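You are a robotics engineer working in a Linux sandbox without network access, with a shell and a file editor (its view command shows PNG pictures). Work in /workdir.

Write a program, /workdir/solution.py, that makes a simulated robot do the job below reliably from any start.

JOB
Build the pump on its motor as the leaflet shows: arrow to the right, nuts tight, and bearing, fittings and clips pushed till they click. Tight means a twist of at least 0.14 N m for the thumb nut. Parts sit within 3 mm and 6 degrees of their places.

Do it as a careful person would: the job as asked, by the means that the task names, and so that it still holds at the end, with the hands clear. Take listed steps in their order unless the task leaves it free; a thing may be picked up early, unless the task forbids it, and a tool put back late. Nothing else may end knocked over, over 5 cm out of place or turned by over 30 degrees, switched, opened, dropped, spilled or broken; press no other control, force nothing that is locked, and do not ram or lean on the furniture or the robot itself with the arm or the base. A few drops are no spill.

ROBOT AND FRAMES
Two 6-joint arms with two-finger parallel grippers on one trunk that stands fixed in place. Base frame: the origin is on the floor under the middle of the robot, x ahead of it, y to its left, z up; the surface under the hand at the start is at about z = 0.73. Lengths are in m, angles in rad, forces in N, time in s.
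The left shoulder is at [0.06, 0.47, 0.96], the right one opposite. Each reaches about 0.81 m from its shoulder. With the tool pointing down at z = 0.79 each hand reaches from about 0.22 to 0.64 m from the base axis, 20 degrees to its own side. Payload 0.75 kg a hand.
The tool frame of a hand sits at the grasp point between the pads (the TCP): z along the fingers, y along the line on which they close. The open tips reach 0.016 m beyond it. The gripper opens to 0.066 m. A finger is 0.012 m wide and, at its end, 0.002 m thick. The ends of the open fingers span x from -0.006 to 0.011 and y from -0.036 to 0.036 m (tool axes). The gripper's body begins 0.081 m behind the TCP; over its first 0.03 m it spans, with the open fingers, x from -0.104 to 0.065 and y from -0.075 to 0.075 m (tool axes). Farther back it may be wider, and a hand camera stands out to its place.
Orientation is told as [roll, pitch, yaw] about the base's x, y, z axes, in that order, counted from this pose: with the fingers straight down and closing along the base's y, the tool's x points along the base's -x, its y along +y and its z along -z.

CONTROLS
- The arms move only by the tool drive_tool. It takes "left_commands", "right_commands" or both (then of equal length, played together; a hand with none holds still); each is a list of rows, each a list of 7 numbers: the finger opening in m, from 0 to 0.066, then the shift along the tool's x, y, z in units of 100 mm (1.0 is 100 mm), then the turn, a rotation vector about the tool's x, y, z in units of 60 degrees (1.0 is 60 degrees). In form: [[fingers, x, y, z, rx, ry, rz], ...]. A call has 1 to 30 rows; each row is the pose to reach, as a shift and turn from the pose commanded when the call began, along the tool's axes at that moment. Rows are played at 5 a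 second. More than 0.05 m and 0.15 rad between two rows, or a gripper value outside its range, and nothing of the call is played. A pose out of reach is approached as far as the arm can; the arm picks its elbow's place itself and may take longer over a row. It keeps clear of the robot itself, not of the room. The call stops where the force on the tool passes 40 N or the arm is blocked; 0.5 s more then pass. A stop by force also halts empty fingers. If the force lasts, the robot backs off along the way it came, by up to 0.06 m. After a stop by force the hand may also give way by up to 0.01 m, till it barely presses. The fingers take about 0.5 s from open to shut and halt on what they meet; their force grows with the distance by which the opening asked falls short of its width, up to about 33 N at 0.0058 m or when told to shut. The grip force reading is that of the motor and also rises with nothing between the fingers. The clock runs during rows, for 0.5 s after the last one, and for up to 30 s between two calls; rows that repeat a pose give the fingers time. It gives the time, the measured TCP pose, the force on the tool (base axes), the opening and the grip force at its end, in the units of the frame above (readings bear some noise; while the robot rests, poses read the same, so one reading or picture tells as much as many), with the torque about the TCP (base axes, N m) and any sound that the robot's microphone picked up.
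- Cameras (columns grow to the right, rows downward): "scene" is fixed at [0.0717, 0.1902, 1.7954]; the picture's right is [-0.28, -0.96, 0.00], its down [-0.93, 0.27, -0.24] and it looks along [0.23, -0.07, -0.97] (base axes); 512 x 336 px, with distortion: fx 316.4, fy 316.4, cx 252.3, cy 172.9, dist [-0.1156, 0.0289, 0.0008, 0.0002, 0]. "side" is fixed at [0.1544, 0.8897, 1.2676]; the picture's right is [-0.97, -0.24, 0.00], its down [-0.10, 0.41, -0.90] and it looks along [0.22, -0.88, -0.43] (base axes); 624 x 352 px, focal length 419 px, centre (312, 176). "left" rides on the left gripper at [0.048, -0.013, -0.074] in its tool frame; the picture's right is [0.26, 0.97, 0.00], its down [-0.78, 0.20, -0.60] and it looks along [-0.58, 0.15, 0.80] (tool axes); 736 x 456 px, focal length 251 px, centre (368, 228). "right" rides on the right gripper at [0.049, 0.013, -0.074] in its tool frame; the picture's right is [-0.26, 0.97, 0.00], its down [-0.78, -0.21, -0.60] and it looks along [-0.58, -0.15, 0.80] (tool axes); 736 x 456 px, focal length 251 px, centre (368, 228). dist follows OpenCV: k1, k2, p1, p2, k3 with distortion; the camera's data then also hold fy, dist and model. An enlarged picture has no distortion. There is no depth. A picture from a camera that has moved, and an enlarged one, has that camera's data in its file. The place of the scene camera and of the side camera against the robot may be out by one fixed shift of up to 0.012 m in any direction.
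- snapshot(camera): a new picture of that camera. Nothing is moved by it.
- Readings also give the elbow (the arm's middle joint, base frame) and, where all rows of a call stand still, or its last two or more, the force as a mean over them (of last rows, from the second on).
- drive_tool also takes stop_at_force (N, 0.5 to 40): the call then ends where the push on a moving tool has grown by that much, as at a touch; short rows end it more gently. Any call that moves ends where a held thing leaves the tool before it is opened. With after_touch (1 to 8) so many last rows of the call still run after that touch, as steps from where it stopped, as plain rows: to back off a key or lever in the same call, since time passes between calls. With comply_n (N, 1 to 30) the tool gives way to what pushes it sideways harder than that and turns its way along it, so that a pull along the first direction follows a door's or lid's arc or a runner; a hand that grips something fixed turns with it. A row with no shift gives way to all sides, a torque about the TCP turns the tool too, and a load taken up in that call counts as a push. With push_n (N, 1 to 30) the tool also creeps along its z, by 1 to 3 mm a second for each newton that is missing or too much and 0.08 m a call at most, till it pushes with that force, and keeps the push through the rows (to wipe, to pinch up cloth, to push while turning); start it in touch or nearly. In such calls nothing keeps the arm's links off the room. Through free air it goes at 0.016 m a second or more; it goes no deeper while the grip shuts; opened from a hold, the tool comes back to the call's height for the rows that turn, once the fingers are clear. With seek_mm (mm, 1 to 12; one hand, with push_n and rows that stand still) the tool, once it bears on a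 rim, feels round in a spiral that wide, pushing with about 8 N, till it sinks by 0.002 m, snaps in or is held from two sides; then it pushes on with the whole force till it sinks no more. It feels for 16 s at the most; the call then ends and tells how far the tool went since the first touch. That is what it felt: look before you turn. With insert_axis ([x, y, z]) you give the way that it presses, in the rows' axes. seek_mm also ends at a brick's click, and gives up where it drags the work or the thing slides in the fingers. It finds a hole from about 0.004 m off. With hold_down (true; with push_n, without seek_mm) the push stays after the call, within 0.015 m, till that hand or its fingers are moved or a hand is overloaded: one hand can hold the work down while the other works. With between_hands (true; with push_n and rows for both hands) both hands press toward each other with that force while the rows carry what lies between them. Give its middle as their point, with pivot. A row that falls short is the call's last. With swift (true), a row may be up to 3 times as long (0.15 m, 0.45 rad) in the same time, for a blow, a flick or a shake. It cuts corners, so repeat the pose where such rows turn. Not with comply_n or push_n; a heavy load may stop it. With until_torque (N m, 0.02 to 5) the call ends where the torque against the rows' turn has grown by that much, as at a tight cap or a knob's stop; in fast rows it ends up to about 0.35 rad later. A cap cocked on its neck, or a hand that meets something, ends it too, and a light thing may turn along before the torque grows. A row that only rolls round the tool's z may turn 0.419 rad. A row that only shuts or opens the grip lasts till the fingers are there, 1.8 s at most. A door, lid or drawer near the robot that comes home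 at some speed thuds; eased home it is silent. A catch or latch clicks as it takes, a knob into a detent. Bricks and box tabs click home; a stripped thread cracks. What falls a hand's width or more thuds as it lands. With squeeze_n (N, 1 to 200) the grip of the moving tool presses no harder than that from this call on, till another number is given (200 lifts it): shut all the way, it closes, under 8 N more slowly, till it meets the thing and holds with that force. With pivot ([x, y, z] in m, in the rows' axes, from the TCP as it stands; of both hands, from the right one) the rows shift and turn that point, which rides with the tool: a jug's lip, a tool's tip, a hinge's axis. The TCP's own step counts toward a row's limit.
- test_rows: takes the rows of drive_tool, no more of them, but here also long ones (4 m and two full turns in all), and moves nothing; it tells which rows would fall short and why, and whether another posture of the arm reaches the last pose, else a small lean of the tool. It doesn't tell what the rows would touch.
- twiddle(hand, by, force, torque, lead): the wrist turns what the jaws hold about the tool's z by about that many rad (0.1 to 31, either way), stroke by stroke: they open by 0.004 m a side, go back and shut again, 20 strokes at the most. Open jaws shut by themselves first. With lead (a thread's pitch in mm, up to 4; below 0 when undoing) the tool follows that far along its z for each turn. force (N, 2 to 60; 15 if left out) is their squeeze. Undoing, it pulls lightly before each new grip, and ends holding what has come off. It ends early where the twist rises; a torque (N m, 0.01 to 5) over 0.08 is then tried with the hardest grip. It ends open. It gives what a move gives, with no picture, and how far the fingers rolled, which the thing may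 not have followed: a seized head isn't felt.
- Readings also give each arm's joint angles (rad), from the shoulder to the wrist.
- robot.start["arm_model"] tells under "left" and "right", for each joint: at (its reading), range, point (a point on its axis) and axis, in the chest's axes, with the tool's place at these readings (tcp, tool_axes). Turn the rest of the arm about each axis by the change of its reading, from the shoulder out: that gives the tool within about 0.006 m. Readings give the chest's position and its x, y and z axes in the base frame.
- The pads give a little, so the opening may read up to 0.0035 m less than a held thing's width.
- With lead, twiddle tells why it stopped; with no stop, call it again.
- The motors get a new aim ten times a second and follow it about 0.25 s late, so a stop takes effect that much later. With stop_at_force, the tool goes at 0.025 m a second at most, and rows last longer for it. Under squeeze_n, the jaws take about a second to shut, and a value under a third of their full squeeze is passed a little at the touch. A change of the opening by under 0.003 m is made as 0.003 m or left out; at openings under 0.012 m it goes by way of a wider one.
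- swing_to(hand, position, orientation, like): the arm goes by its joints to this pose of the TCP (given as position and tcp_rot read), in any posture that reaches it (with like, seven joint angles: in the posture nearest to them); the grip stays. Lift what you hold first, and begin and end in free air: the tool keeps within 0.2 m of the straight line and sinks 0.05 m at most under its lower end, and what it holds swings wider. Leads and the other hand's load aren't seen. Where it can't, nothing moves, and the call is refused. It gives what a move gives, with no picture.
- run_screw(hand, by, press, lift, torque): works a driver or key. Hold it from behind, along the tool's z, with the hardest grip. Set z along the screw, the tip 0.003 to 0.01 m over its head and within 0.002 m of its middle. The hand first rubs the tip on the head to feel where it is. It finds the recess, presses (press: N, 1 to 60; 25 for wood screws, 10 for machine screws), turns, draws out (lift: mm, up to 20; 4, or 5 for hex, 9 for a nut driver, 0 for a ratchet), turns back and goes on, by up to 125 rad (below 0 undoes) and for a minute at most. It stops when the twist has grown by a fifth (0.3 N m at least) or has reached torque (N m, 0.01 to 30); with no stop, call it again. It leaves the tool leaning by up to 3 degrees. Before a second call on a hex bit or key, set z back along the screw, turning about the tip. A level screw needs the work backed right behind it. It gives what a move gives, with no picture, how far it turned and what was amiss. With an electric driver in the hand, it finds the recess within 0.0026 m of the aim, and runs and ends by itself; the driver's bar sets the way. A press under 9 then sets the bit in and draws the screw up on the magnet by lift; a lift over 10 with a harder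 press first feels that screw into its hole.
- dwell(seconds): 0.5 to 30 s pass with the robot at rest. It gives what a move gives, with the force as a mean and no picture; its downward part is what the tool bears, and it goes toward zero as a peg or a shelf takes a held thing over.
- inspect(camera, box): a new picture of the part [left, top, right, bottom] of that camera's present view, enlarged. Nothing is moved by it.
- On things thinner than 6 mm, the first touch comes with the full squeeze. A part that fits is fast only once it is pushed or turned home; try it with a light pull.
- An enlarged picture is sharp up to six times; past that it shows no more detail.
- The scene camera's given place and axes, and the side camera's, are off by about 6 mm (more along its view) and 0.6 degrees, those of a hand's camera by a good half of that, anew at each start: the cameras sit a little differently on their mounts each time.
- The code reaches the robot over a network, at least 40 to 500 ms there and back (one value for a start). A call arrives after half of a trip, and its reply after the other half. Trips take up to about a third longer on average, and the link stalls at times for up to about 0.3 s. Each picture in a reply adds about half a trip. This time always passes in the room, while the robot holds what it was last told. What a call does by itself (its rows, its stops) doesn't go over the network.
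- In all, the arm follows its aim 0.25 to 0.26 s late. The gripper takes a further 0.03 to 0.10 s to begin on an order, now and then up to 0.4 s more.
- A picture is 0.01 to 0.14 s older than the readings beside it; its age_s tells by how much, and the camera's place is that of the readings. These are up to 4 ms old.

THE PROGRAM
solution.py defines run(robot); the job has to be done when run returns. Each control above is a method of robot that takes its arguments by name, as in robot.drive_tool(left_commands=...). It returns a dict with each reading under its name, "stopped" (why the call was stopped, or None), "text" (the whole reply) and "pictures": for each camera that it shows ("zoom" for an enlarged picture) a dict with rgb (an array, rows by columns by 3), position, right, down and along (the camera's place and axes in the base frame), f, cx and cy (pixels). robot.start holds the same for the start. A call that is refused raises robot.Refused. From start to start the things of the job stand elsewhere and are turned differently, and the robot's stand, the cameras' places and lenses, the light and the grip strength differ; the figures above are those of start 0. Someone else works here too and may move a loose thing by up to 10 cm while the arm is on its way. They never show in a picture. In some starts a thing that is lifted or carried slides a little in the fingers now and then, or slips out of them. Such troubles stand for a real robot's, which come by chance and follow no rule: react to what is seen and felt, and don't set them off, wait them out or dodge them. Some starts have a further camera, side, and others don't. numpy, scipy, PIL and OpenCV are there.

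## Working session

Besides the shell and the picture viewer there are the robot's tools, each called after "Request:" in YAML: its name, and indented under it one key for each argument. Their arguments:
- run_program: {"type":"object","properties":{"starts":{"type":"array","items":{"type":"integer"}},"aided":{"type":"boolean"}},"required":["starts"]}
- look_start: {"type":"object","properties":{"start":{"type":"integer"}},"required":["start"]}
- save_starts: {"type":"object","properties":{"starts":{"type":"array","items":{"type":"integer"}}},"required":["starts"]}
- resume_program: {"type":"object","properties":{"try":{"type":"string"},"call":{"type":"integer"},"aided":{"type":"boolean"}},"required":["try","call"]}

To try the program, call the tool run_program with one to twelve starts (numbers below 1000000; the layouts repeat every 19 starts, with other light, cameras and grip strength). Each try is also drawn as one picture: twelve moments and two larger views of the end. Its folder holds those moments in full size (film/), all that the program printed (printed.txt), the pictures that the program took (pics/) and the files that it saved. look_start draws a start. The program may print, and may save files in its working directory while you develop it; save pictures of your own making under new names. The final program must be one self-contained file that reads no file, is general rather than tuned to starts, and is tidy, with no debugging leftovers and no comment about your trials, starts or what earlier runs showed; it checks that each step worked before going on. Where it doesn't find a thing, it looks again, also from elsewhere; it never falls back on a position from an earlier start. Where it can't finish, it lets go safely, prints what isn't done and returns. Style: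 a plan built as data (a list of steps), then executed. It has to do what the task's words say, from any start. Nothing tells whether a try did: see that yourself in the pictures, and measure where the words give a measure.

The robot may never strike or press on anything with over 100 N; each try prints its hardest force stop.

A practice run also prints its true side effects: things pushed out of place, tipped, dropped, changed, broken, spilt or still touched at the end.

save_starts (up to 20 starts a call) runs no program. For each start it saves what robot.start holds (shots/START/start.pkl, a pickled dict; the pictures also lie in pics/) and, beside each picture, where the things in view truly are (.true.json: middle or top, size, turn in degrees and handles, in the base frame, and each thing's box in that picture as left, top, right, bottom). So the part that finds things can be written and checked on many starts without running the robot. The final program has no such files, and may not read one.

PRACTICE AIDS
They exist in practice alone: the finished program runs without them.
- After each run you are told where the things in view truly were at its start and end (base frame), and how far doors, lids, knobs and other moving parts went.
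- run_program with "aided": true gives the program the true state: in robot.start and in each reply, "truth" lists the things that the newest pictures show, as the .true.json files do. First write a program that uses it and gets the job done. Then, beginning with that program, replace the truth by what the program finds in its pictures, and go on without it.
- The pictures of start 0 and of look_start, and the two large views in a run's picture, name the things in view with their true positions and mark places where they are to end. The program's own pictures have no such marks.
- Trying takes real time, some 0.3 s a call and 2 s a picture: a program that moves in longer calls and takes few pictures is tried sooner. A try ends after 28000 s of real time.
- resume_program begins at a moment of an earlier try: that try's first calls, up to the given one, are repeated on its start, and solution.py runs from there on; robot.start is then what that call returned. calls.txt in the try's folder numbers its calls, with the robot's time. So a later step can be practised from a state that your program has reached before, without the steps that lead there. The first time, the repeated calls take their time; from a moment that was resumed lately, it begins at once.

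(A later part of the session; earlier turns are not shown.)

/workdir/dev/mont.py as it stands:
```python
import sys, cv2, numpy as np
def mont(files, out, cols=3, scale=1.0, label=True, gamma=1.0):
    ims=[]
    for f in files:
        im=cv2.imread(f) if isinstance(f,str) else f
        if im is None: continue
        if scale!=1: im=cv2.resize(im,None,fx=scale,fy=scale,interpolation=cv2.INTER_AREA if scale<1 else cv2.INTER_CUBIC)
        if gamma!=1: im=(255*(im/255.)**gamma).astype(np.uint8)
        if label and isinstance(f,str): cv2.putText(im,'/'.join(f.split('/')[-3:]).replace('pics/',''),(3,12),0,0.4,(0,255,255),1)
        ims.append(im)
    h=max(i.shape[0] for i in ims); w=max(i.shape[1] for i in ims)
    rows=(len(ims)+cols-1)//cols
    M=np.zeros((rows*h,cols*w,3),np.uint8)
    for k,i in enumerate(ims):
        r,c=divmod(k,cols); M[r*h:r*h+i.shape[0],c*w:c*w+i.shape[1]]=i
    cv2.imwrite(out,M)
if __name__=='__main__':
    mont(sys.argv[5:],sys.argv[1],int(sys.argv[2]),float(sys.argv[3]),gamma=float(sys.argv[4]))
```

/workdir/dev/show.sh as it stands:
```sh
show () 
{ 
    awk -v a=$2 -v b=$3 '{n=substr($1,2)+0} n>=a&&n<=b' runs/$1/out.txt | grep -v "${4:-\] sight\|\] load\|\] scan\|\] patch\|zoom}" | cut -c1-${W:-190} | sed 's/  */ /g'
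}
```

```bash
cd /workdir && for d in runs/057_* runs/055_*; do echo "== $d"; awk '/STEP diaphragm/{p=1} /STEP valve/{p=0} p' $d/out.txt | grep "\] *J \|SETBACK\|ROBOT\|CHECK\|PUSH\|grip" | head -24 | sed -E 's/^\[[0-9]+ [0-9]+s\] +//; s/ F \[.*//; s/  */ /g; s/\[ /[/; s/drive_tool stopped.*hand\): //; s/; the comm.*//' | awk '/^J/{gsub(/[][]/,""); printf "(%s,%s|%s|%s,%s,%s) ", $2,$3,$4,$5,$6,$7; next} {printf "{%s} ", substr($0,1,40)} END{print ""}'; done 2>&1 | cut -c1-700
```

```text
== runs/057_start39
{grip 0.0563} {grip 0.0563} (0.3,1.6|69.3|0.5,-0.3,0.1) (-0.4,-1.|62.3|-0.3,0.1,0.1) (0.4,0.7|50.|-0.3,-0.2,0.2) (0.2,1.|35.3|-0.7,-0.3,0.2) (0.,-0.1|4.6|-0.6,-0.1,0.2) {CHECK diaphragm [0.31 0.59 0.1 -0. 0. 0.} 
== runs/057_start40
{grip 0.0564} (-0.6,-0.5|74.9|-0.1,-0.,-0.3) (0.7,0.3|60.5|-0.1,-0.2,0.1) (-0.3,0.6|49.5|-0.1,0.1,-0.3) (0.1,-0.2|34.6|-7.3,0.2,-0.3) (-0.2,-0.3|9.7|-8.4,0.4,-0.1) (0.2,0.8|8.8|-1.9,-0.9,0.2) {CHECK diaphragm [-0.63 -0.02 0.73 0. -0.} 
== runs/057_start41
{grip 0.0552} (4.9,0.3|73.2|-0.3,0.,-0.7) (0.6,-0.7|71.4|-0.,-0.1,-0.2) (-0.2,-0.8|56.9|-0.2,-0.,0.) (-0.7,0.2|53.3|-0.8,-0.2,0.) (-0.8,0.9|53.2|-0.8,-0.4,0.) (0.1,1.5|62.6|0.4,0.,-0.1) (1.,-1.4|58.1|-0.7,-0.4,0.1) (0.2,0.2|61.4|0.2,0.1,-0.1) (0.5,0.|52.2|-0.9,-2.5,0.4) (-0.9,0.8|52.9|-0.8,-1.6,0.1) (0.,0.1|57.2|-0.2,-0.8,0.1) (-0.,-0.1|53.5|-0.9,0.5,-0.1) (0.6,-0.1|51.2|0.6,-0.5,0.1) (0.4,0.5|39.2|0.5,-0.3,0.) (0.2,0.4|13.9|0.2,-0.1,0.) (0.1,0.5|13.2|0.4,-0.,0.) {CHECK diaphragm [-0.3 -0.32 0.69 0. -0. } 
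== runs/057_start42
{grip 0.0564} (1.8,-0.9|71.8|0.4,0.,0.3) (0.4,-1.6|61.5|-0.1,0.3,0.1) (1.1,-0.4|59.5|0.,-0.3,0.) (-0.,0.3|50.3|0.6,0.5,-0.) (-0.1,1.2|39.3|11.2,-0.5,0.5) (-0.,-1.8|7.8|2.7,0.3,0.) {CHECK diaphragm [-0.11 -0.14 0.28 0. -0.} 
== runs/057_start43
{ROBOT the held thing left the tool} {grip 0.0564} (-1.8,-1.4|70.1|0.2,0.3,0.3) (0.9,1.1|60.1|0.1,-0.1,-0.) (0.2,1.1|48.8|2.1,0.,0.3) (-0.2,-0.1|35.3|3.5,-0.,0.3) (0.5,1.4|4.9|6.6,0.3,0.2) {CHECK diaphragm [-0.11 -0.83 0.08 0. -0.} 
== runs/057_start44
{grip 0.0565} (-0.,0.6|73.6|0.,-0.,0.2) (-0.1,0.7|60.6|0.,0.1,0.1) (-0.1,-0.4|53.|-0.8,-3.7,-0.5) (0.3,-0.7|50.|-7.2,-4.8,-1.3) (0.3,0.1|58.1|-5.5,-1.1,0.4) (-1.6,-1.1|59.7|-0.4,0.1,-0.2) (-0.4,0.6|60.1|0.1,0.2,0.2) {SETBACK the diaphragm can't be made out } (-0.1,-1.5|53.9|-26.2,0.8,0.2) (-0.6,-1.8|47.7|-15.,0.1,0.7) (-0.,-2.7|49.8|-15.2,-1.1,0.6) (0.1,-3.6|50.1|-14.5,-1.4,0.6) (0.3,-4.6|49.5|-14.,-1.7,0.5) {SETBACK the diaphragm can't be made out } {SETBACK the diaphragm can't be put down} {SETBACK the diaphragm can't be made out } {SETBACK the diaphragm can't be put down} {SETBACK the diaphragm can't be made out } {SETBACK the diaphragm can't be put down} {SETBACK the diaphragm can't be m
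== runs/057_start45
{grip 0.0564} (-1.3,0.4|72.4|0.,-0.2,0.) (-0.1,1.1|60.6|-0.1,-0.2,0.1) (0.2,-0.|52.8|0.,-3.8,0.1) (0.1,1.1|45.2|1.,-0.3,0.1) (-0.2,0.6|36.1|1.7,3.6,0.3) (0.2,1.9|4.3|8.,0.2,0.2) {CHECK diaphragm [0.27 -0.41 0.33 0. 0. 0} 
== runs/057_start46
{grip 0.0563} (0.3,-2.2|73.3|-0.3,-0.4,0.2) (-0.5,-1.|60.6|-0.1,-0.2,0.1) (0.,0.2|49.8|3.1,-0.6,0.) (0.3,0.1|36.2|6.8,0.3,-0.1) (0.,0.9|3.9|-0.6,0.7,-0.1) {CHECK diaphragm [-0.04 1. 0.94 -0. -0. -} 
== runs/057_start47
{grip 0.0565} (-2.3,2.9|70.5|0.1,0.4,0.3) (-1.9,0.8|69.6|-0.2,0.5,0.1) (-1.9,0.8|58.1|-0.1,0.4,0.1) (0.1,1.5|60.|0.1,-0.,0.1) (-0.7,-1.1|58.3|-0.1,0.2,-0.) (-0.2,0.2|50.3|2.4,-0.,-0.) (-0.7,1.5|38.4|10.4,1.5,-0.) (-0.1,2.|14.8|11.7,0.7,-0.4) (0.3,1.3|13.9|4.8,-0.2,-0.2) {CHECK diaphragm [-0.34 -0.24 -0.26 -0. -} 
== runs/057_start48
{grip 0.0563} (-1.5,3.4|72.4|0.5,0.2,0.5) (1.3,-0.3|70.8|-0.,-0.1,-0.) (-1.2,-0.2|59.1|0.,0.1,-0.1) (0.1,0.3|50.4|-1.6,-1.2,0.2) {SETBACK the diaphragm can't be made out } {CHECK diaphragm [-0.33 -0.04 0.92 0. 0. } 
== runs/057_start49
{grip 0.0551} (0.6,0.8|69.3|0.2,0.,-0.) (0.3,-0.3|58.7|0.,0.1,-0.3) (0.1,0.6|51.3|-0.2,0.1,0.2) (-0.2,0.7|38.2|-0.,0.1,0.2) (0.1,-0.2|14.1|0.7,-0.2,0.2) (-0.,0.3|11.7|-0.,-0.,0.3) {CHECK diaphragm [-0.04 0.57 0.03 -0. 0. } 
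== runs/057_start50
{grip 0.0565} (1.,0.8|71.5|0.2,-0.1,0.4) (0.7,0.2|60.5|0.,-0.3,-0.) (0.4,1.|47.9|-0.4,-0.1,-0.1) (0.4,0.5|35.6|0.7,-0.1,0.1) (0.5,0.4|4.4|7.,-0.3,-0.2) {CHECK diaphragm [-0.23 0.49 0.63 -0. -0.} 
== runs/055_start20
{grip 0.0564} {grip 0.0564} (-0.1,2.|70.1|0.7,-0.2,0.1) (-0.4,-0.5|60.2|-0.,0.,0.2) (-0.2,-0.3|53.5|-0.1,-2.,-0.1) (-0.1,0.|52.7|-0.6,-2.9,-0.8) (-1.5,1.2|59.6|1.7,-0.7,-0.3) (1.7,-0.5|59.6|-0.,-0.1,0.2) (-0.2,-1.5|61.7|-0.2,0.2,-0.) (1.6,1.5|58.9|0.3,-0.2,0.3) (-0.5,-0.4|54.5|-0.1,1.4,0.2) (0.3,0.2|50.3|0.1,-0.5,0.2) (-0.1,-0.3|40.6|-0.,1.7,0.3) (0.9,-0.8|11.6|-8.5,-4.4,-0.3) {CHECK diaphragm [0.63 0.64 0.09 -0. -0. } 
== runs/055_start23
{grip 0.0565} (0.8,-0.4|72.6|0.1,0.6,0.4) (0.1,-1.7|61.8|-0.1,0.1,0.2) (0.1,-1.8|60.8|-0.1,0.4,0.2) (1.7,-0.4|60.4|0.1,-0.6,-0.2) (0.2,-0.5|59.1|0.1,0.2,0.3) (-0.1,0.6|47.9|-1.,0.3,-0.3) (-0.3,0.9|39.2|-1.3,0.6,-0.2) (-1.,2.8|7.6|12.2,0.4,-1.1) {CHECK diaphragm [-0.31 0.1 0.92 0. -0. 0} 
== runs/055_start24
{grip 0.0564} (-2.,1.2|68.3|0.4,0.3,0.1) (0.6,-0.4|61.6|-0.,-0.1,0.2) (1.5,-1.1|54.6|-0.2,0.2,-0.) (1.8,-1.3|54.1|-0.2,0.2,-0.1) (1.2,0.5|60.9|-0.1,-0.1,0.4) (0.5,0.8|49.5|-1.,-3.1,0.3) (0.4,-0.3|35.4|0.4,0.2,0.2) (-0.1,-0.9|6.4|6.5,-0.8,1.) {CHECK diaphragm [-1.12 0.29 0.63 -0. -0.} 
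== runs/055_start29
{ROBOT the held thing left the tool} {grip 0.0564} (1.8,2.2|71.4|-0.2,-0.4,0.1) (-2.3,-0.5|60.7|-0.2,0.3,-0.) (0.5,1.|59.|0.1,-0.3,-0.) (0.7,-0.4|52.1|-0.5,-2.6,0.2) (-0.1,-0.7|47.1|0.,0.7,0.1) (0.2,0.5|36.3|-1.7,0.2,0.1) (-0.2,0.9|6.|0.5,0.2,0.1) {CHECK diaphragm [0.16 -0.8 0.64 0. -0. 0} 
== runs/055_start33
{ROBOT the held thing left the tool} {grip 0.0563} (2.5,0.4|71.1|0.2,-0.,-0.2) (0.5,0.6|61.3|-0.1,0.,-0.1) (-0.,0.6|49.4|4.4,0.5,-0.2) (-0.3,1.2|37.9|5.7,1.,0.) (-0.,-0.4|2.9|-1.6,-0.5,0.1) {CHECK diaphragm [-0.94 0.02 0.39 0. -0. } 
== runs/055_start35
{grip 0.0564} (0.2,-1.1|69.3|0.2,-0.2,0.2) (-0.6,-0.2|59.8|-0.1,0.1,0.1) (-1.2,-0.6|54.3|0.1,-0.6,-0.1) (-1.4,-0.9|54.5|0.,-0.4,0.1) (0.1,0.5|62.|-0.,-0.1,-0.1) (-0.5,-0.6|53.4|-0.6,-1.8,-0.5) (0.6,-0.5|44.3|-7.2,-3.9,-1.8) (2.1,0.5|36.4|0.1,-10.6,-0.4) {SETBACK the diaphragm can't be made out } {CHECK diaphragm [-0.76 0.08 0.66 -0. -0.} 
== runs/055_start37
{grip 0.0563} (-0.6,0.5|73.7|-0.1,-0.2,0.1) (-1.3,0.4|60.5|-0.2,0.,-0.1) (0.3,0.4|52.7|0.3,-3.2,0.1) (0.2,-0.5|45.|1.5,-0.2,-0.1) (0.4,-0.2|37.6|3.5,0.1,-0.1) (-0.,1.|6.7|6.6,1.1,-0.) {CHECK diaphragm [-0.02 -0.93 0.72 0. -0.} 
== runs/055_start38
{grip 0.0563} (-0.8,-0.3|71.3|-0.1,0.2,-0.2) (-0.2,-0.2|58.9|-0.1,0.,0.1) (-0.5,1.|52.7|0.4,0.1,-0.1) (-0.5,-0.5|47.6|1.4,0.4,-0.) (-0.5,1.1|38.2|8.5,-0.3,0.1) {SETBACK the diaphragm can't be made out } {CHECK diaphragm [-0.02 0.27 0.16 -0. -0.} 
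```

```bash
cd /workdir && F=runs/057_start44/fits; ls $F | sed -n '150,172p' | tr '\n' ' '; python3 dev/mont.py dev/m.png 2 1.0 1.0 $F/0152* $F/0156* $F/0162* $F/0165* $F/0166* $F/0171*
```

```text
0150_load.jpg 0151_sight.jpg 0152_load.jpg 0153_sight.jpg 0154_load.jpg 0155_sight.jpg 0156_load.jpg 0157_sight.jpg 0158_load.jpg 0159_sight.jpg 0160_load.jpg 0161_sight.jpg 0162_load.jpg 0163_sight.jpg 0164_load.jpg 0165_load.jpg 0166_side_setback.jpg 0167_load.jpg 0168_load.jpg 0169_sight.jpg 0170_load.jpg 0171_load.jpg 0172_sight.jpg 
```

View /workdir/dev/m.png

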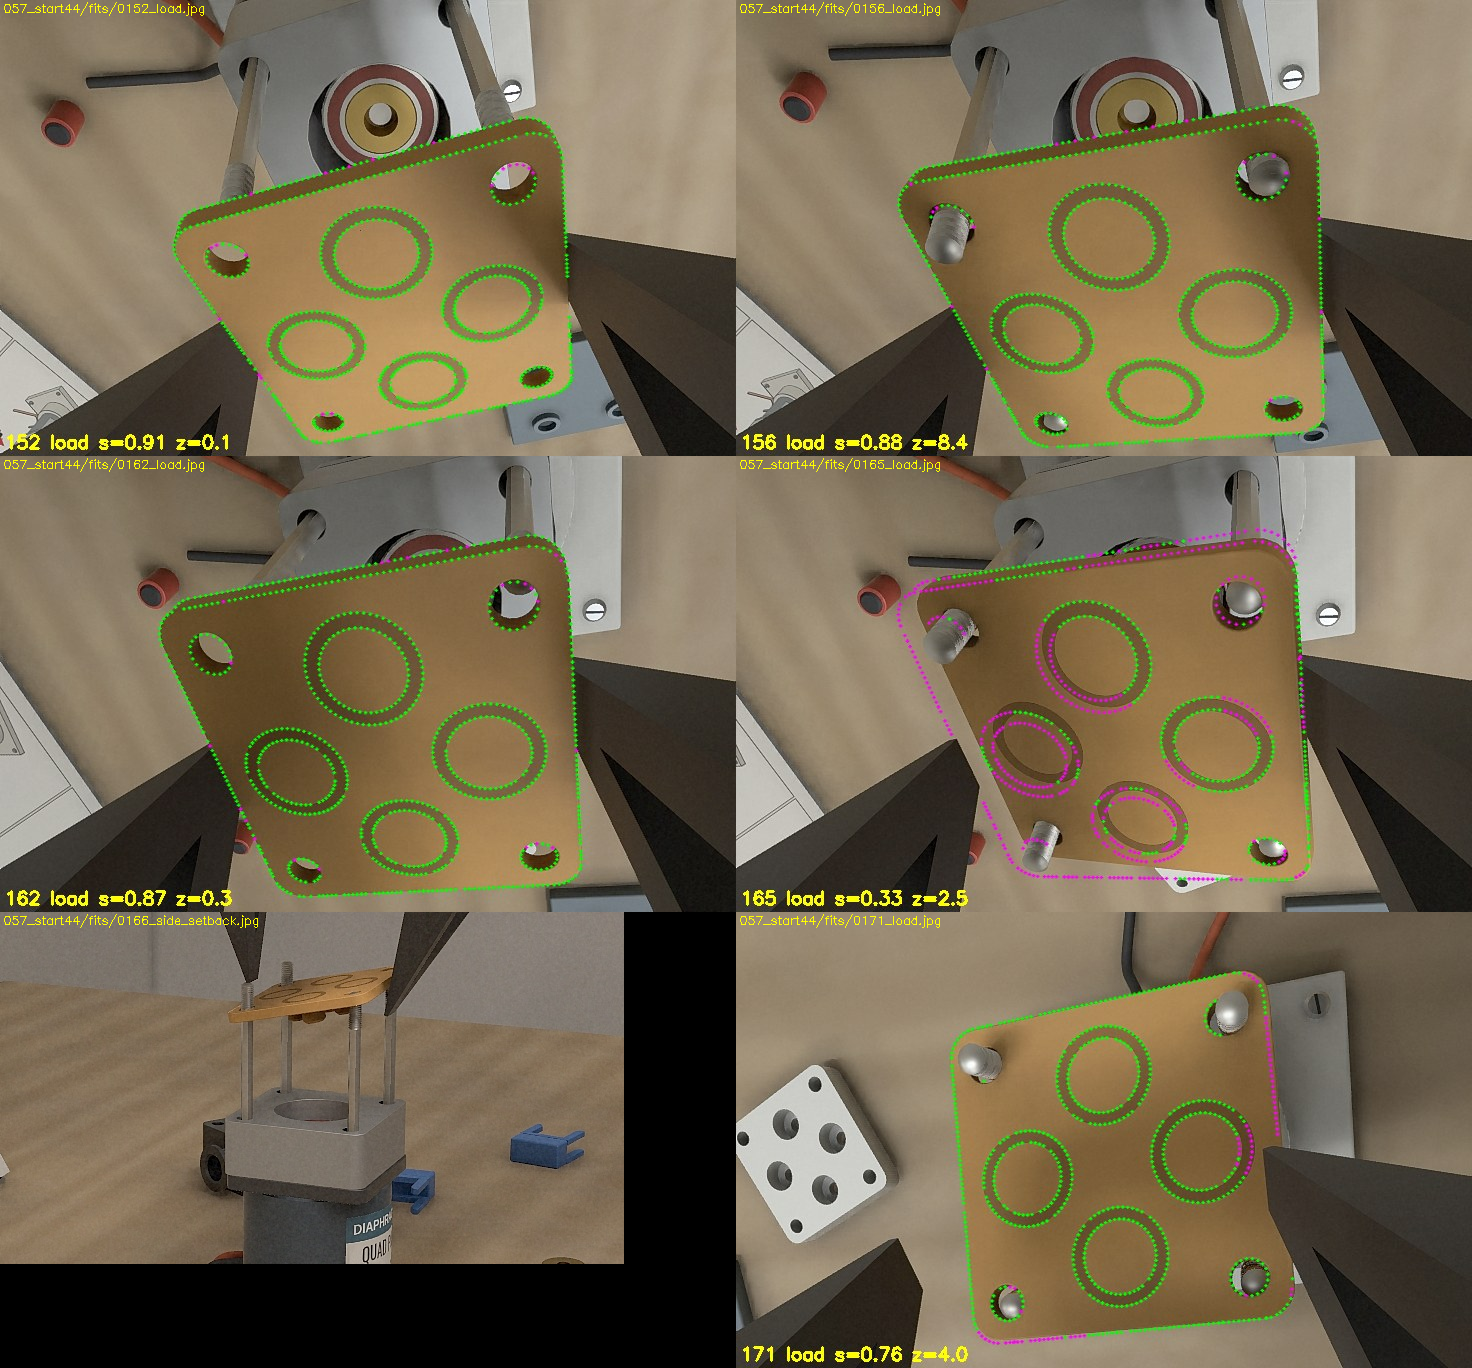

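```bash
cd /workdir && source dev/show.sh; show 057_start47 452 500 "\] sight\|\] load\|zoom\|SAVED" | head -60; echo; show 057_start47 500 712 "\] sight\|\] load\|zoom\|SAVED\|scan" | grep -i "cover" | head -40
```

```text
[452 766s] STEP cover
[452 766s] LEG cover left 15 True 0.17 [499.96 268.28 745.13] 0.0
[456 771s] scan 301 [ 4.66 0.23 -0.41]
[457 772s] mark cover 3.67 -4.28
[459 774s] mark cover 3.79 -4.36
[459 774s] miss [ 6.75 0.67 23.39]
[461 775s] mark cover 4.04 -4.67
[461 775s] miss [-0.26 0.01 1.5 ]
[463 776s] mark cover 3.94 -4.64
[463 776s] miss [ 0.81 0.4 -1.16]
[464 777s] grip 0.0573
[466 779s] held [-0.09 -0.53 -0.02 0.05 0.04 -0.08] [ 0.8 -0.07 -1.2 -0.19 0.38 -0.09]
[467 783s] ROBOT drive_tool stopped in row 19 (left hand): the held thing left the tool; the commanded pose is now the measured one [('heard', 'thud')]
[467 783s] STOP stopped in row 19 (left hand): the held thing left the tool; the commanded pose is now the measured one [ 0.55 0.51 1.2 0.23 1.44 -1.52] [ 0.72 0.44 1.33 0.24 1.2
[467 783s] SETBACK the left arm was stopped on its way
[472 787s] scan 308 [ 4.58 0.23 -0.42]
[472 787s] patch [539.5 187.39 738. ] 4368 [-0.14 0.21] ['bearing housing', 'valve plate', 'cover', 'holder']
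[473 788s] [('bearing housing', 0.29), ('valve plate', 0.33), ('cover', 0.34), ('holder', 0.17)]
[473 788s] cover 309 s=0.35 z=1.3 n=221 [531.5 190.73 731.33]
[473 788s] patch [541.84 168.16 738. ] 2126 [-0.13 0.2 ] ['bearing', 'bearing housing', 'valve plate', 'cover', 'fitting']
[474 790s] [('bearing', 0.14), ('bearing housing', 0.27), ('valve plate', 0.25), ('cover', 0.29), ('fitting', 0.2)]
[474 790s] cover 310 s=0.32 z=2.4 n=397 [530.3 190.3 733.61]
[474 790s] patch [537.23 205.94 738. ] 2215 [-0.14 0.22] ['bearing housing', 'valve plate', 'cover', 'fitting', 'holder']
[475 791s] [('bearing housing', 0.31), ('valve plate', 0.32), ('cover', 0.33), ('fitting', 0.2), ('holder', 0.11)]
[475 791s] cover 311 s=0.34 z=1.6 n=230 [531.28 191.06 731.55]
[475 791s] patch [499.41 64.19 738. ] 402 [ 0.33 -0.1 ] ['bearing', 'cartridge', 'cartridge', 'cartridge']
[476 792s] [('bearing', 0.09), ('cartridge', 0.11), ('cartridge', 0.26), ('cartridge', 0.11)]
[476 792s] cartridge 312 s=0.30 z=0.9 n=42 [481.97 58.83 735.53]
[476 792s] patch [510.69 55.83 738. ] 190 [ 0.32 -0.09] ['bearing', 'cartridge', 'cartridge', 'cartridge']
[477 794s] [('bearing', 0.08), ('cartridge', 0.13), ('cartridge', 0.21), ('cartridge', 0.1)]
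[477 794s] cartridge 313 s=0.23 z=1.1 n=46 [492.93 51.39 735.62]
[477 794s] patch [488.12 72.55 738. ] 184 [ 0.35 -0.1 ] ['bearing', 'cartridge', 'cartridge', 'cartridge']
[478 795s] [('bearing', 0.12), ('cartridge', 0.13), ('cartridge', 0.24), ('cartridge', 0.14)]
[478 795s] cartridge 314 s=0.29 z=0.6 n=39 [480.36 60.21 736.13]
[480 797s] scan 315 [ 4.54 0.23 -0.42]
[480 797s] patch [534.09 201.75 738. ] 4161 [-0.15 0.23] ['bearing housing', 'valve plate', 'cover', 'holder']
[481 798s] [('bearing housing', 0.32), ('valve plate', 0.29), ('cover', 0.27), ('holder', 0.12)]
[481 798s] bearing_housing 316 s=0.33 z=1.9 n=299 [525.24 184.5 726.92]
[481 798s] patch [532.83 220.84 738. ] 2044 [-0.15 0.24] ['bearing housing', 'valve plate', 'cover', 'fitting']
[482 800s] [('bearing housing', 0.28), ('valve plate', 0.14), ('cover', 0.23), ('fitting', 0.19)]
[482 800s] bearing_housing 317 s=0.30 z=1.9 n=414 [523.46 203.31 726.1 ]
[482 800s] patch [535.39 182.02 738. ] 2064 [-0.15 0.23] ['bearing housing', 'valve plate', 'cover', 'fitting']
[483 801s] [('bearing housing', 0.29), ('valve plate', 0.24), ('cover', 0.28), ('fitting', 0.23)]
[483 801s] bearing_housing 318 s=0.31 z=2.1 n=415 [524.9 184.39 727.43]
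[483 801s] patch [499.62 63.34 738. ] 397 [ 0.34 -0.1 ] ['bearing', 'cartridge', 'cartridge', 'cartridge']
[484 802s] [('bearing', 0.1), ('cartridge', 0.1), ('cartridge', 0.19), ('cartridge', 0.11)]
[484 802s] cartridge 319 s=0.20 z=0.7 n=79 [506.98 77.83 736.03]
[484 802s] patch [511.34 55.03 738. ] 181 [ 0.33 -0.09] ['bearing', 'cartridge', 'cartridge', 'cartridge']
[485 803s] [('bearing', 0.09), ('cartridge', 0.12), ('cartridge', 0.18), ('cartridge', 0.14)]
[485 803s] cartridge 320 s=0.19 z=0.8 n=73 [514.43 50.99 736.37]
[485 803s] patch [488.03 71.56 738. ] 189 [ 0.35 -0.1 ] ['bearing', 'cartridge', 'cartridge', 'cartridge']
[486 804s] [('bearing', 0.13), ('cartridge', 0.18), ('cartridge', 0.17), ('cartridge', 0.19)]
[486 804s] cartridge 321 s=0.21 z=0.6 n=81 [479.83 67.56 747.8 ]
[486 804s] patch [505.17 166. 738. ] 42 [-0.02 0.09] []
[488 806s] scan 322 [ 4.69 0.23 -0.42]
[488 806s] patch [539.88 179.62 738. ] 3019 [-0.13 0.21] ['bearing housing', 'valve plate', 'cover', 'fitting', 'holder']
[489 808s] [('bearing housing', 0.47), ('valve plate', 0.3), ('cover', 0.37), ('fitting', 0.27), ('holder', 0.14)]
[489 808s] bearing_housing 323 s=0.48 z=1.8 n=141 [530.75 191.42 733.82]
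[489 808s] patch [555.18 178.28 738. ] 1244 [-0.14 0.22] ['bearing housing', 'valve plate', 'cover', 'fitting']
[490 810s] [('bearing housing', 0.43), ('valve plate', 0.29), ('cover', 0.35), ('fitting', 0.26)]

[512 831s] patch [547.5 186.37 738. ] 2144 [-0.13 0.2 ] ['bearing', 'bearing housing', 'valve plate', 'cover', 'fitting']
[513 833s] [('bearing', 0.29), ('bearing housing', 0.23), ('valve plate', 0.13), ('cover', 0.25), ('fitting', 0.28)]
[518 838s] patch [534.49 168.85 738. ] 4364 [-0.14 0.21] ['bearing housing', 'valve plate', 'cover', 'holder']
[519 839s] [('bearing housing', 0.25), ('valve plate', 0.22), ('cover', 0.22), ('holder', 0.16)]
[519 839s] patch [528.04 190.42 738. ] 2265 [-0.13 0.21] ['bearing', 'bearing housing', 'valve plate', 'cover', 'fitting', 'holder']
[520 840s] [('bearing', 0.34), ('bearing housing', 0.26), ('valve plate', 0.25), ('cover', 0.21), ('fitting', 0.33), ('holder', 0.15)]
[520 840s] patch [540.76 147.89 738. ] 2062 [-0.14 0.22] ['bearing housing', 'valve plate', 'cover', 'fitting']
[521 842s] [('bearing housing', 0.17), ('valve plate', 0.21), ('cover', 0.16), ('fitting', 0.15)]
[530 850s] patch [532.82 228.18 738. ] 4705 [-0.14 0.23] ['bearing housing', 'valve plate', 'cover', 'fitting', 'holder']
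[531 851s] [('bearing housing', 0.26), ('valve plate', 0.18), ('cover', 0.23), ('fitting', 0.26), ('holder', 0.13)]
[531 851s] patch [529.63 202. 738. ] 2491 [-0.13 0.22] ['bearing', 'bearing housing', 'valve plate', 'cover', 'fitting', 'holder']
[532 853s] [('bearing', 0.27), ('bearing housing', 0.23), ('valve plate', 0.27), ('cover', 0.23), ('fitting', 0.34), ('holder', 0.2)]
[532 853s] patch [535.84 253.02 738. ] 2188 [-0.15 0.24] ['bearing housing', 'valve plate', 'cover', 'fitting']
[533 854s] [('bearing housing', 0.21), ('valve plate', 0.22), ('cover', 0.16), ('fitting', 0.13)]
[545 865s] patch [ 700.17 -103.93 738. ] 11515 [-0.12 0.19] ['bearing housing', 'valve plate', 'cover', 'holder']
[546 866s] [('bearing housing', 0.34), ('valve plate', 0.4), ('cover', 0.38), ('holder', 0.42)]
[546 866s] patch [652.01 -83.65 738. ] 4043 [-0.13 0.21] ['bearing housing', 'valve plate', 'cover', 'holder']
[547 867s] [('bearing housing', 0.34), ('valve plate', 0.37), ('cover', 0.39), ('holder', 0.42)]
[558 880s] mark cover 0.0 0.0
[561 886s] mark cover -0.57 -0.08
[561 886s] SETBACK no cover can be found
[564 889s] patch [538.27 196.5 738. ] 5384 [-0.14 0.22] ['bearing housing', 'valve plate', 'cover', 'holder']
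[565 890s] [('bearing housing', 0.39), ('valve plate', 0.27), ('cover', 0.28), ('holder', 0.12)]
[565 890s] patch [539.17 214.91 738. ] 2691 [-0.14 0.22] ['bearing housing', 'valve plate', 'cover', 'fitting', 'holder']
[566 892s] [('bearing housing', 0.39), ('valve plate', 0.25), ('cover', 0.27), ('fitting', 0.21), ('holder', 0.14)]
[566 892s] patch [537.36 177.82 738. ] 2626 [-0.14 0.21] ['bearing housing', 'valve plate', 'cover', 'fitting', 'holder']
[567 893s] [('bearing housing', 0.4), ('valve plate', 0.28), ('cover', 0.29), ('fitting', 0.23), ('holder', 0.11)]
[568 894s] patch [455.56 402.9 738. ] 1377 [-0.17 0.23] ['bearing housing', 'valve plate', 'cover', 'fitting']
[569 895s] [('bearing housing', 0.12), ('valve plate', 0.15), ('cover', 0.16), ('fitting', 0.74)]
[576 902s] patch [339.42 365.68 738. ] 11124 [-0.26 0.31] ['bearing housing', 'valve plate', 'cover', 'holder']
[577 903s] [('bearing housing', 0.27), ('valve plate', 0.3), ('cover', 0.25), ('holder', 0.75)]
[577 903s] patch [541.99 209.74 738. ] 4794 [-0.13 0.2 ] ['bearing housing', 'valve plate', 'cover', 'holder']
[578 905s] [('bearing housing', 0.31), ('valve plate', 0.23), ('cover', 0.35), ('holder', 0.15)]
[578 905s] cover 400 s=0.36 z=1.5 n=202 [527.91 199.12 728.72]
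[578 905s] patch [550.07 224.24 738. ] 2074 [-0.13 0.2 ] ['bearing', 'bearing housing', 'valve plate', 'cover', 'fitting']
[579 907s] [('bearing', 0.14), ('bearing housing', 0.24), ('valve plate', 0.22), ('cover', 0.24), ('fitting', 0.18)]
[579 907s] cover 401 s=0.27 z=2.8 n=331 [532.71 198.19 722.91]
[579 907s] patch [533.64 194.75 738. ] 2520 [-0.12 0.19] ['bearing', 'bearing housing', 'valve plate', 'cover', 'fitting', 'holder']
[580 908s] [('bearing', 0.19), ('bearing housing', 0.31), ('valve plate', 0.25), ('cover', 0.34), ('fitting', 0.25), ('holder', 0.14)]
[580 908s] cover 402 s=0.35 z=1.2 n=200 [527.98 199.63 728.19]
```

```bash
cd /workdir && source dev/show.sh; show 057_start39 640 712 "\] sight\|\] load\|zoom\|SAVED\|scan" | head -50; echo; show 057_start39 1140 1220 "\] load\|zoom\|SAVED\|scan" | grep -v "\] *\[" | head -50
```

```text
[640 1093s] pushed 8 [-0.2 -0.75 -3.33]
[642 1110s] pushed 14 [-0.15 -0.66 -3.57]
[646 1117s] CHECK cover [-0.12 0.74 0.24 -0. 0. -0.25]
[647 1118s] STEP thumb nut 1
[647 1118s] LEG thumb nut right 15 True 0.02 [ 532.58 -216.13 734.63] 0.0
[651 1124s] patch [ 483.26 -121.47 738. ] 1412 [ 0.53 -0.18] []
[651 1124s] patch [ 500.29 -141.99 738. ] 357 [ 0.49 -0.11] ['cartridge', 'cartridge', 'cartridge']
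[652 1125s] [('cartridge', 0.09), ('cartridge', 0.1), ('cartridge', 0.06)]
[652 1125s] cartridge 426 s=0.11 z=0.8 n=119 [ 506.35 -156.32 733.51]
[652 1125s] patch [ 465.8 -110.83 748. ] 430 [ 0.58 -0.24] ['cartridge', 'cartridge', 'cartridge']
[653 1126s] [('cartridge', 0.14), ('cartridge', 0.17), ('cartridge', 0.16)]
[653 1126s] cartridge 427 s=0.19 z=1.5 n=122 [ 479.73 -123.71 751.11]
[653 1126s] patch [ 630.67 -176.05 738. ] 512 [-0.13 0.2 ] ['bearing', 'fitting']
[654 1127s] [('bearing', 0.17), ('fitting', 0.17)]
[654 1127s] bearing 428 s=0.25 z=1.8 n=105 [ 648.15 -155.77 729.15]
[654 1127s] patch [ 632.02 -190.18 738. ] 255 [-0.13 0.2 ] ['bearing']
[655 1128s] [('bearing', 0.11)]
[655 1128s] bearing 429 s=0.20 z=1.6 n=112 [ 652.64 -181.55 728.28]
[655 1128s] patch [ 629.18 -160.42 738. ] 240 [-0.14 0.2 ] ['bearing']
[656 1129s] [('bearing', 0.18)]
[656 1129s] bearing 430 s=0.21 z=1.4 n=200 [ 644.74 -149.7 731.88]
[656 1129s] patch [ 496.77 -103.21 738. ] 328 [-0.06 0.15] ['bearing']
[657 1130s] [('bearing', 0.13)]
[657 1130s] bearing 431 s=0.13 z=1.3 n=429 [ 497.51 -117.45 726.95]
[657 1130s] patch [ 550.69 -314.34 738. ] 125 [-0.48 0.64] []
[660 1133s] miss [ 3.74 1.63 23.06]
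[662 1134s] miss [ 1.41 0.94 -0.92]
[663 1136s] grip 0.0182
[665 1139s] held [-0.18 -1.13 0.21 0.11 -0.06 -0.03] [ 1.25 -0.18 -0.71 -0.02 0.1 0. ]
[668 1150s] J [ 6.3 -6.7 21.1 -0.8 0.5 -0. ] F [3. 3. 0.] [([0.426, -0.084, 0.92], -24.0, 0)]
[670 1153s] J [ 1.1 -0.8 25.3 -0.1 0.1 0. ] F [-1. -0. -0.] [([0.432, -0.08, 0.924], -24.0, 1)]
[672 1155s] J [ 0. -0.1 10.4 0.1 0.1 -0. ] F [ 2. 2. -0.] [([0.433, -0.078, 0.909], -24.0, 1)]
[674 1158s] J [-0.9 0. 5.3 0.2 0.1 0. ] F [ 2. 2. -0.] [([0.433, -0.078, 0.904], -24.0, 1)]
[676 1165s] twist 0.72 0.014 [0.4 0.1 0.6] [([0.431, -0.073, 0.906], 78.0, 1)]
[678 1167s] ROBOT drive_tool None [('heard', 'thud')]
[700 1201s] perch 459 s=0.57 z=3.0 n=50 [ 412.41 -148.73 875.77]
[700 1201s] SETBACK the thumb nut 1 isn't seen in its place
[701 1252s] LEG thumb nut right 94 True 0.0 [ 412.09 -141.9 877.29] 0.005
[704 1264s] patch [ 494.84 -133.05 738. ] 750 [ 0.43 -0.16] ['diaphragm']
[705 1265s] [('diaphragm', 0.08)]
[705 1265s] diaphragm 462 s=0.15 z=2.0 n=245 [ 469.21 -148.56 729.38]
[705 1265s] patch [ 509.84 -144.73 738. ] 237 [ 0.42 -0.14] ['cartridge', 'cartridge', 'cartridge']
[706 1266s] [('cartridge', 0.1), ('cartridge', 0.14), ('cartridge', 0.09)]
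[706 1266s] cartridge 463 s=0.16 z=1.0 n=99 [ 492.75 -143.25 735.46]
[706 1266s] patch [ 480.71 -122.05 738. ] 315 [ 0.44 -0.18] ['cartridge', 'cartridge', 'cartridge']
[707 1267s] [('cartridge', 0.17), ('cartridge', 0.14), ('cartridge', 0.17)]
[707 1267s] cartridge 464 s=0.17 z=0.8 n=105 [ 470.09 -128.43 730.3 ]
[708 1268s] SETBACK the thumb nut isn't where it was
[709 1269s] LEG thumb nut right 15 True 0.07 [ 479.8 -294.09 735.29] 0.0
[712 1271s] patch [ 573.85 -403.04 738. ] 588 [ 0.03 -0.09] ['bearing', 'thumb nut', 'thumb nut', 'thumb nut']

[1140 2059s] thumb_nut 638 s=0.23 z=0.7 n=104 [199.36 481.41 740.05]
[1141 2060s] thumb_nut 639 s=0.31 z=1.2 n=88 [198.93 525.67 740.08]
[1142 2061s] thumb_nut 640 s=0.46 z=0.3 n=64 [504.24 51.8 740.08]
[1143 2062s] thumb_nut 641 s=0.52 z=1.0 n=72 [504.81 53.16 739.64]
[1144 2063s] thumb_nut 642 s=0.45 z=0.6 n=79 [504.18 53.91 739.39]
[1144 2063s] LEG thumb nut left 52 True 2.71 [508.53 59.09 739.63] 0.0
[1148 2067s] thumb_nut 644 s=0.38 z=1.4 n=173 [506.76 51.92 730.02]
[1149 2068s] sight 645 s=0.27 z=2.2 n=167 [502.42 44.1 740.36]
[1149 2068s] sight 646 s=0.29 z=1.8 n=137 [504.3 47.24 737.28]
[1149 2068s] SETBACK the thumb nut isn't where it was
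[1153 2073s] thumb_nut 649 s=0.44 z=0.6 n=98 [506.27 53.94 730.45]
[1154 2074s] thumb_nut 650 s=0.45 z=0.6 n=95 [505.3 53.7 732. ]
[1155 2075s] thumb_nut 651 s=0.46 z=0.9 n=96 [506.26 54.18 730.61]
[1158 2079s] holder 653 s=0.32 z=4.0 n=331 [410.71 590.42 734.33]
[1159 2081s] valve_plate 654 s=0.22 z=1.3 n=246 [365.58 578.22 729.79]
[1160 2083s] bearing_housing 655 s=0.24 z=2.0 n=247 [359.61 574.59 732.93]
[1161 2084s] thumb_nut 656 s=0.25 z=0.4 n=100 [193.65 162.78 740.24]
[1162 2085s] thumb_nut 657 s=0.30 z=0.3 n=101 [193.76 153.85 739.72]
[1163 2086s] thumb_nut 658 s=0.28 z=0.6 n=79 [194.23 186.88 740.34]
[1164 2087s] thumb_nut 659 s=0.44 z=0.3 n=68 [514.3 54.82 729.39]
[1165 2088s] thumb_nut 660 s=0.48 z=0.6 n=67 [518.41 59.91 738.97]
[1166 2090s] thumb_nut 661 s=0.42 z=0.6 n=68 [514.1 55.13 729.85]
[1169 2093s] thumb_nut 663 s=0.21 z=1.1 n=109 [199.7 277.4 739.51]
[1170 2094s] thumb_nut 664 s=0.22 z=0.7 n=114 [200.56 272.23 740.27]
[1171 2095s] thumb_nut 665 s=0.24 z=0.5 n=108 [200.74 292.04 739.78]
[1172 2096s] thumb_nut 666 s=0.45 z=0.4 n=62 [508.51 49.67 738.41]
[1173 2097s] thumb_nut 667 s=0.45 z=0.7 n=61 [504.8 53.61 740.48]
[1174 2097s] thumb_nut 668 s=0.43 z=0.3 n=65 [507.75 51.29 739.73]
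[1175 2098s] thumb_nut 669 s=0.18 z=1.4 n=89 [520.78 561.89 741.38]
[1176 2099s] thumb_nut 670 s=0.20 z=0.9 n=105 [533.44 553.61 740.89]
[1177 2100s] thumb_nut 671 s=0.10 z=0.9 n=103 [476.43 547.06 729.43]
[1178 2101s] thumb_nut 672 s=0.14 z=1.5 n=98 [533.5 575.48 741.35]
[1181 2105s] fitting 674 s=0.21 z=1.3 n=305 [311.18 172.18 743.29]
[1184 2108s] thumb_nut 676 s=0.40 z=0.7 n=111 [506.12 55.83 737.71]
[1185 2109s] thumb_nut 677 s=0.36 z=0.8 n=119 [514.06 53.98 738.89]
[1186 2110s] thumb_nut 678 s=0.39 z=0.5 n=114 [506.28 56.54 740.9 ]
[1190 2115s] thumb_nut 680 s=0.41 z=0.5 n=106 [505.22 50.35 730.77]
[1191 2116s] thumb_nut 681 s=0.42 z=0.7 n=103 [513.7 59.37 738.87]
[1192 2117s] thumb_nut 682 s=0.42 z=0.8 n=104 [505.55 50.68 730.28]
[1193 2118s] cartridge 683 s=0.34 z=0.8 n=63 [ 526.68 -144.73 735.95]
[1198 2123s] cartridge 686 s=0.28 z=0.3 n=41 [ 520.13 -155.95 735.99]
[1201 2127s] thumb_nut 688 s=0.18 z=0.9 n=124 [ 184.68 -229.55 740.27]
[1202 2128s] thumb_nut 689 s=0.18 z=0.9 n=97 [ 183.95 -265.06 739.33]
[1203 2129s] thumb_nut 690 s=0.15 z=0.6 n=125 [ 184.52 -232.67 739.54]
[1206 2132s] bearing 692 s=0.22 z=0.4 n=189 [ 485.65 -122.58 729.88]
[1207 2134s] cartridge 693 s=0.24 z=1.0 n=52 [ 475.22 -135.01 735.54]
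[1208 2135s] thumb_nut 694 s=0.33 z=0.8 n=49 [474.76 -91.8 739.92]
[1209 2136s] bearing 695 s=0.36 z=1.5 n=68 [ 676.9 -362.54 731.26]
[1210 2137s] fitting 696 s=0.29 z=1.4 n=80 [ 660.95 -206.33 743.42]
[1212 2140s] sight 697 s=0.56 z=1.7 n=831 [ 412.01 -108.82 732.71]
```

```bash
cd /workdir && ls && ls src dev | head -200 && wc -l src/*
```

```text
__pycache__
dev
pics
runs
shots
solution.py
src
start0
dev:
__pycache__
base0.py
build.sh
cal0.pkl
cal3.pkl
cart.pkl
clicks.py
ed.py
env.py
final.py
finger.pkl
hook.py
last_dev.py
m.png
m2.png
mont.py
motors.pkl
o.sh
o1.txt
o2.txt
show.sh
side.pkl
src_051
sum.sh
t1.py
t10.py
t11.py
t12.py
t13.py
t14.py
t15.py
t16.py
t17.py
t18.py
t19.py
t2.py
t20.py
t21.py
t22.py
t23.py
t24.py
t25.py
t26.py
t26b.py
t26c.py
t27.py
t28.py
t3.py
t30.py
t31.py
t32.py
t33.py
t34.py
t35.py
t36.py
t37.py
t38.py
t39.py
t4.py
t40.py
t41.py
t42.py
t43.py
t44.py
t45.py
t46.py
t47.py
t48.py
t49.py
t5.py
t50.py
t51.py
t52.py
t53.py
t54.py
t55.py
t56.py
t57.py
t58.py
t59.py
t6.py
t60.py
t61.py
t62.py
t63.py
t64.py
t65.py
t7.py
t8.py
t9.py
t90.py
t91.py
x_a.py
x_f.py
x_full.py
x_pick.py
x_s.py
x_survey.py
x_t.py

src:
a_head.py
b_geom.py
c_shape.py
d_view.py
e_models.py
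f_kin.py
f_parts.py
g_arm.py
h_sight.py
i_bench.py
j_route.py
k_work.py
l_join.py
m_screw.py
n_plan.py
    34 src/a_head.py
    92 src/b_geom.py
   154 src/c_shape.py
   192 src/d_view.py
   115 src/e_models.py
    64 src/f_kin.py
   151 src/f_parts.py
   282 src/g_arm.py
   146 src/h_sight.py
   263 src/i_bench.py
   217 src/j_route.py
   247 src/k_work.py
   283 src/l_join.py
   117 src/m_screw.py
    40 src/n_plan.py
  2397 total
```

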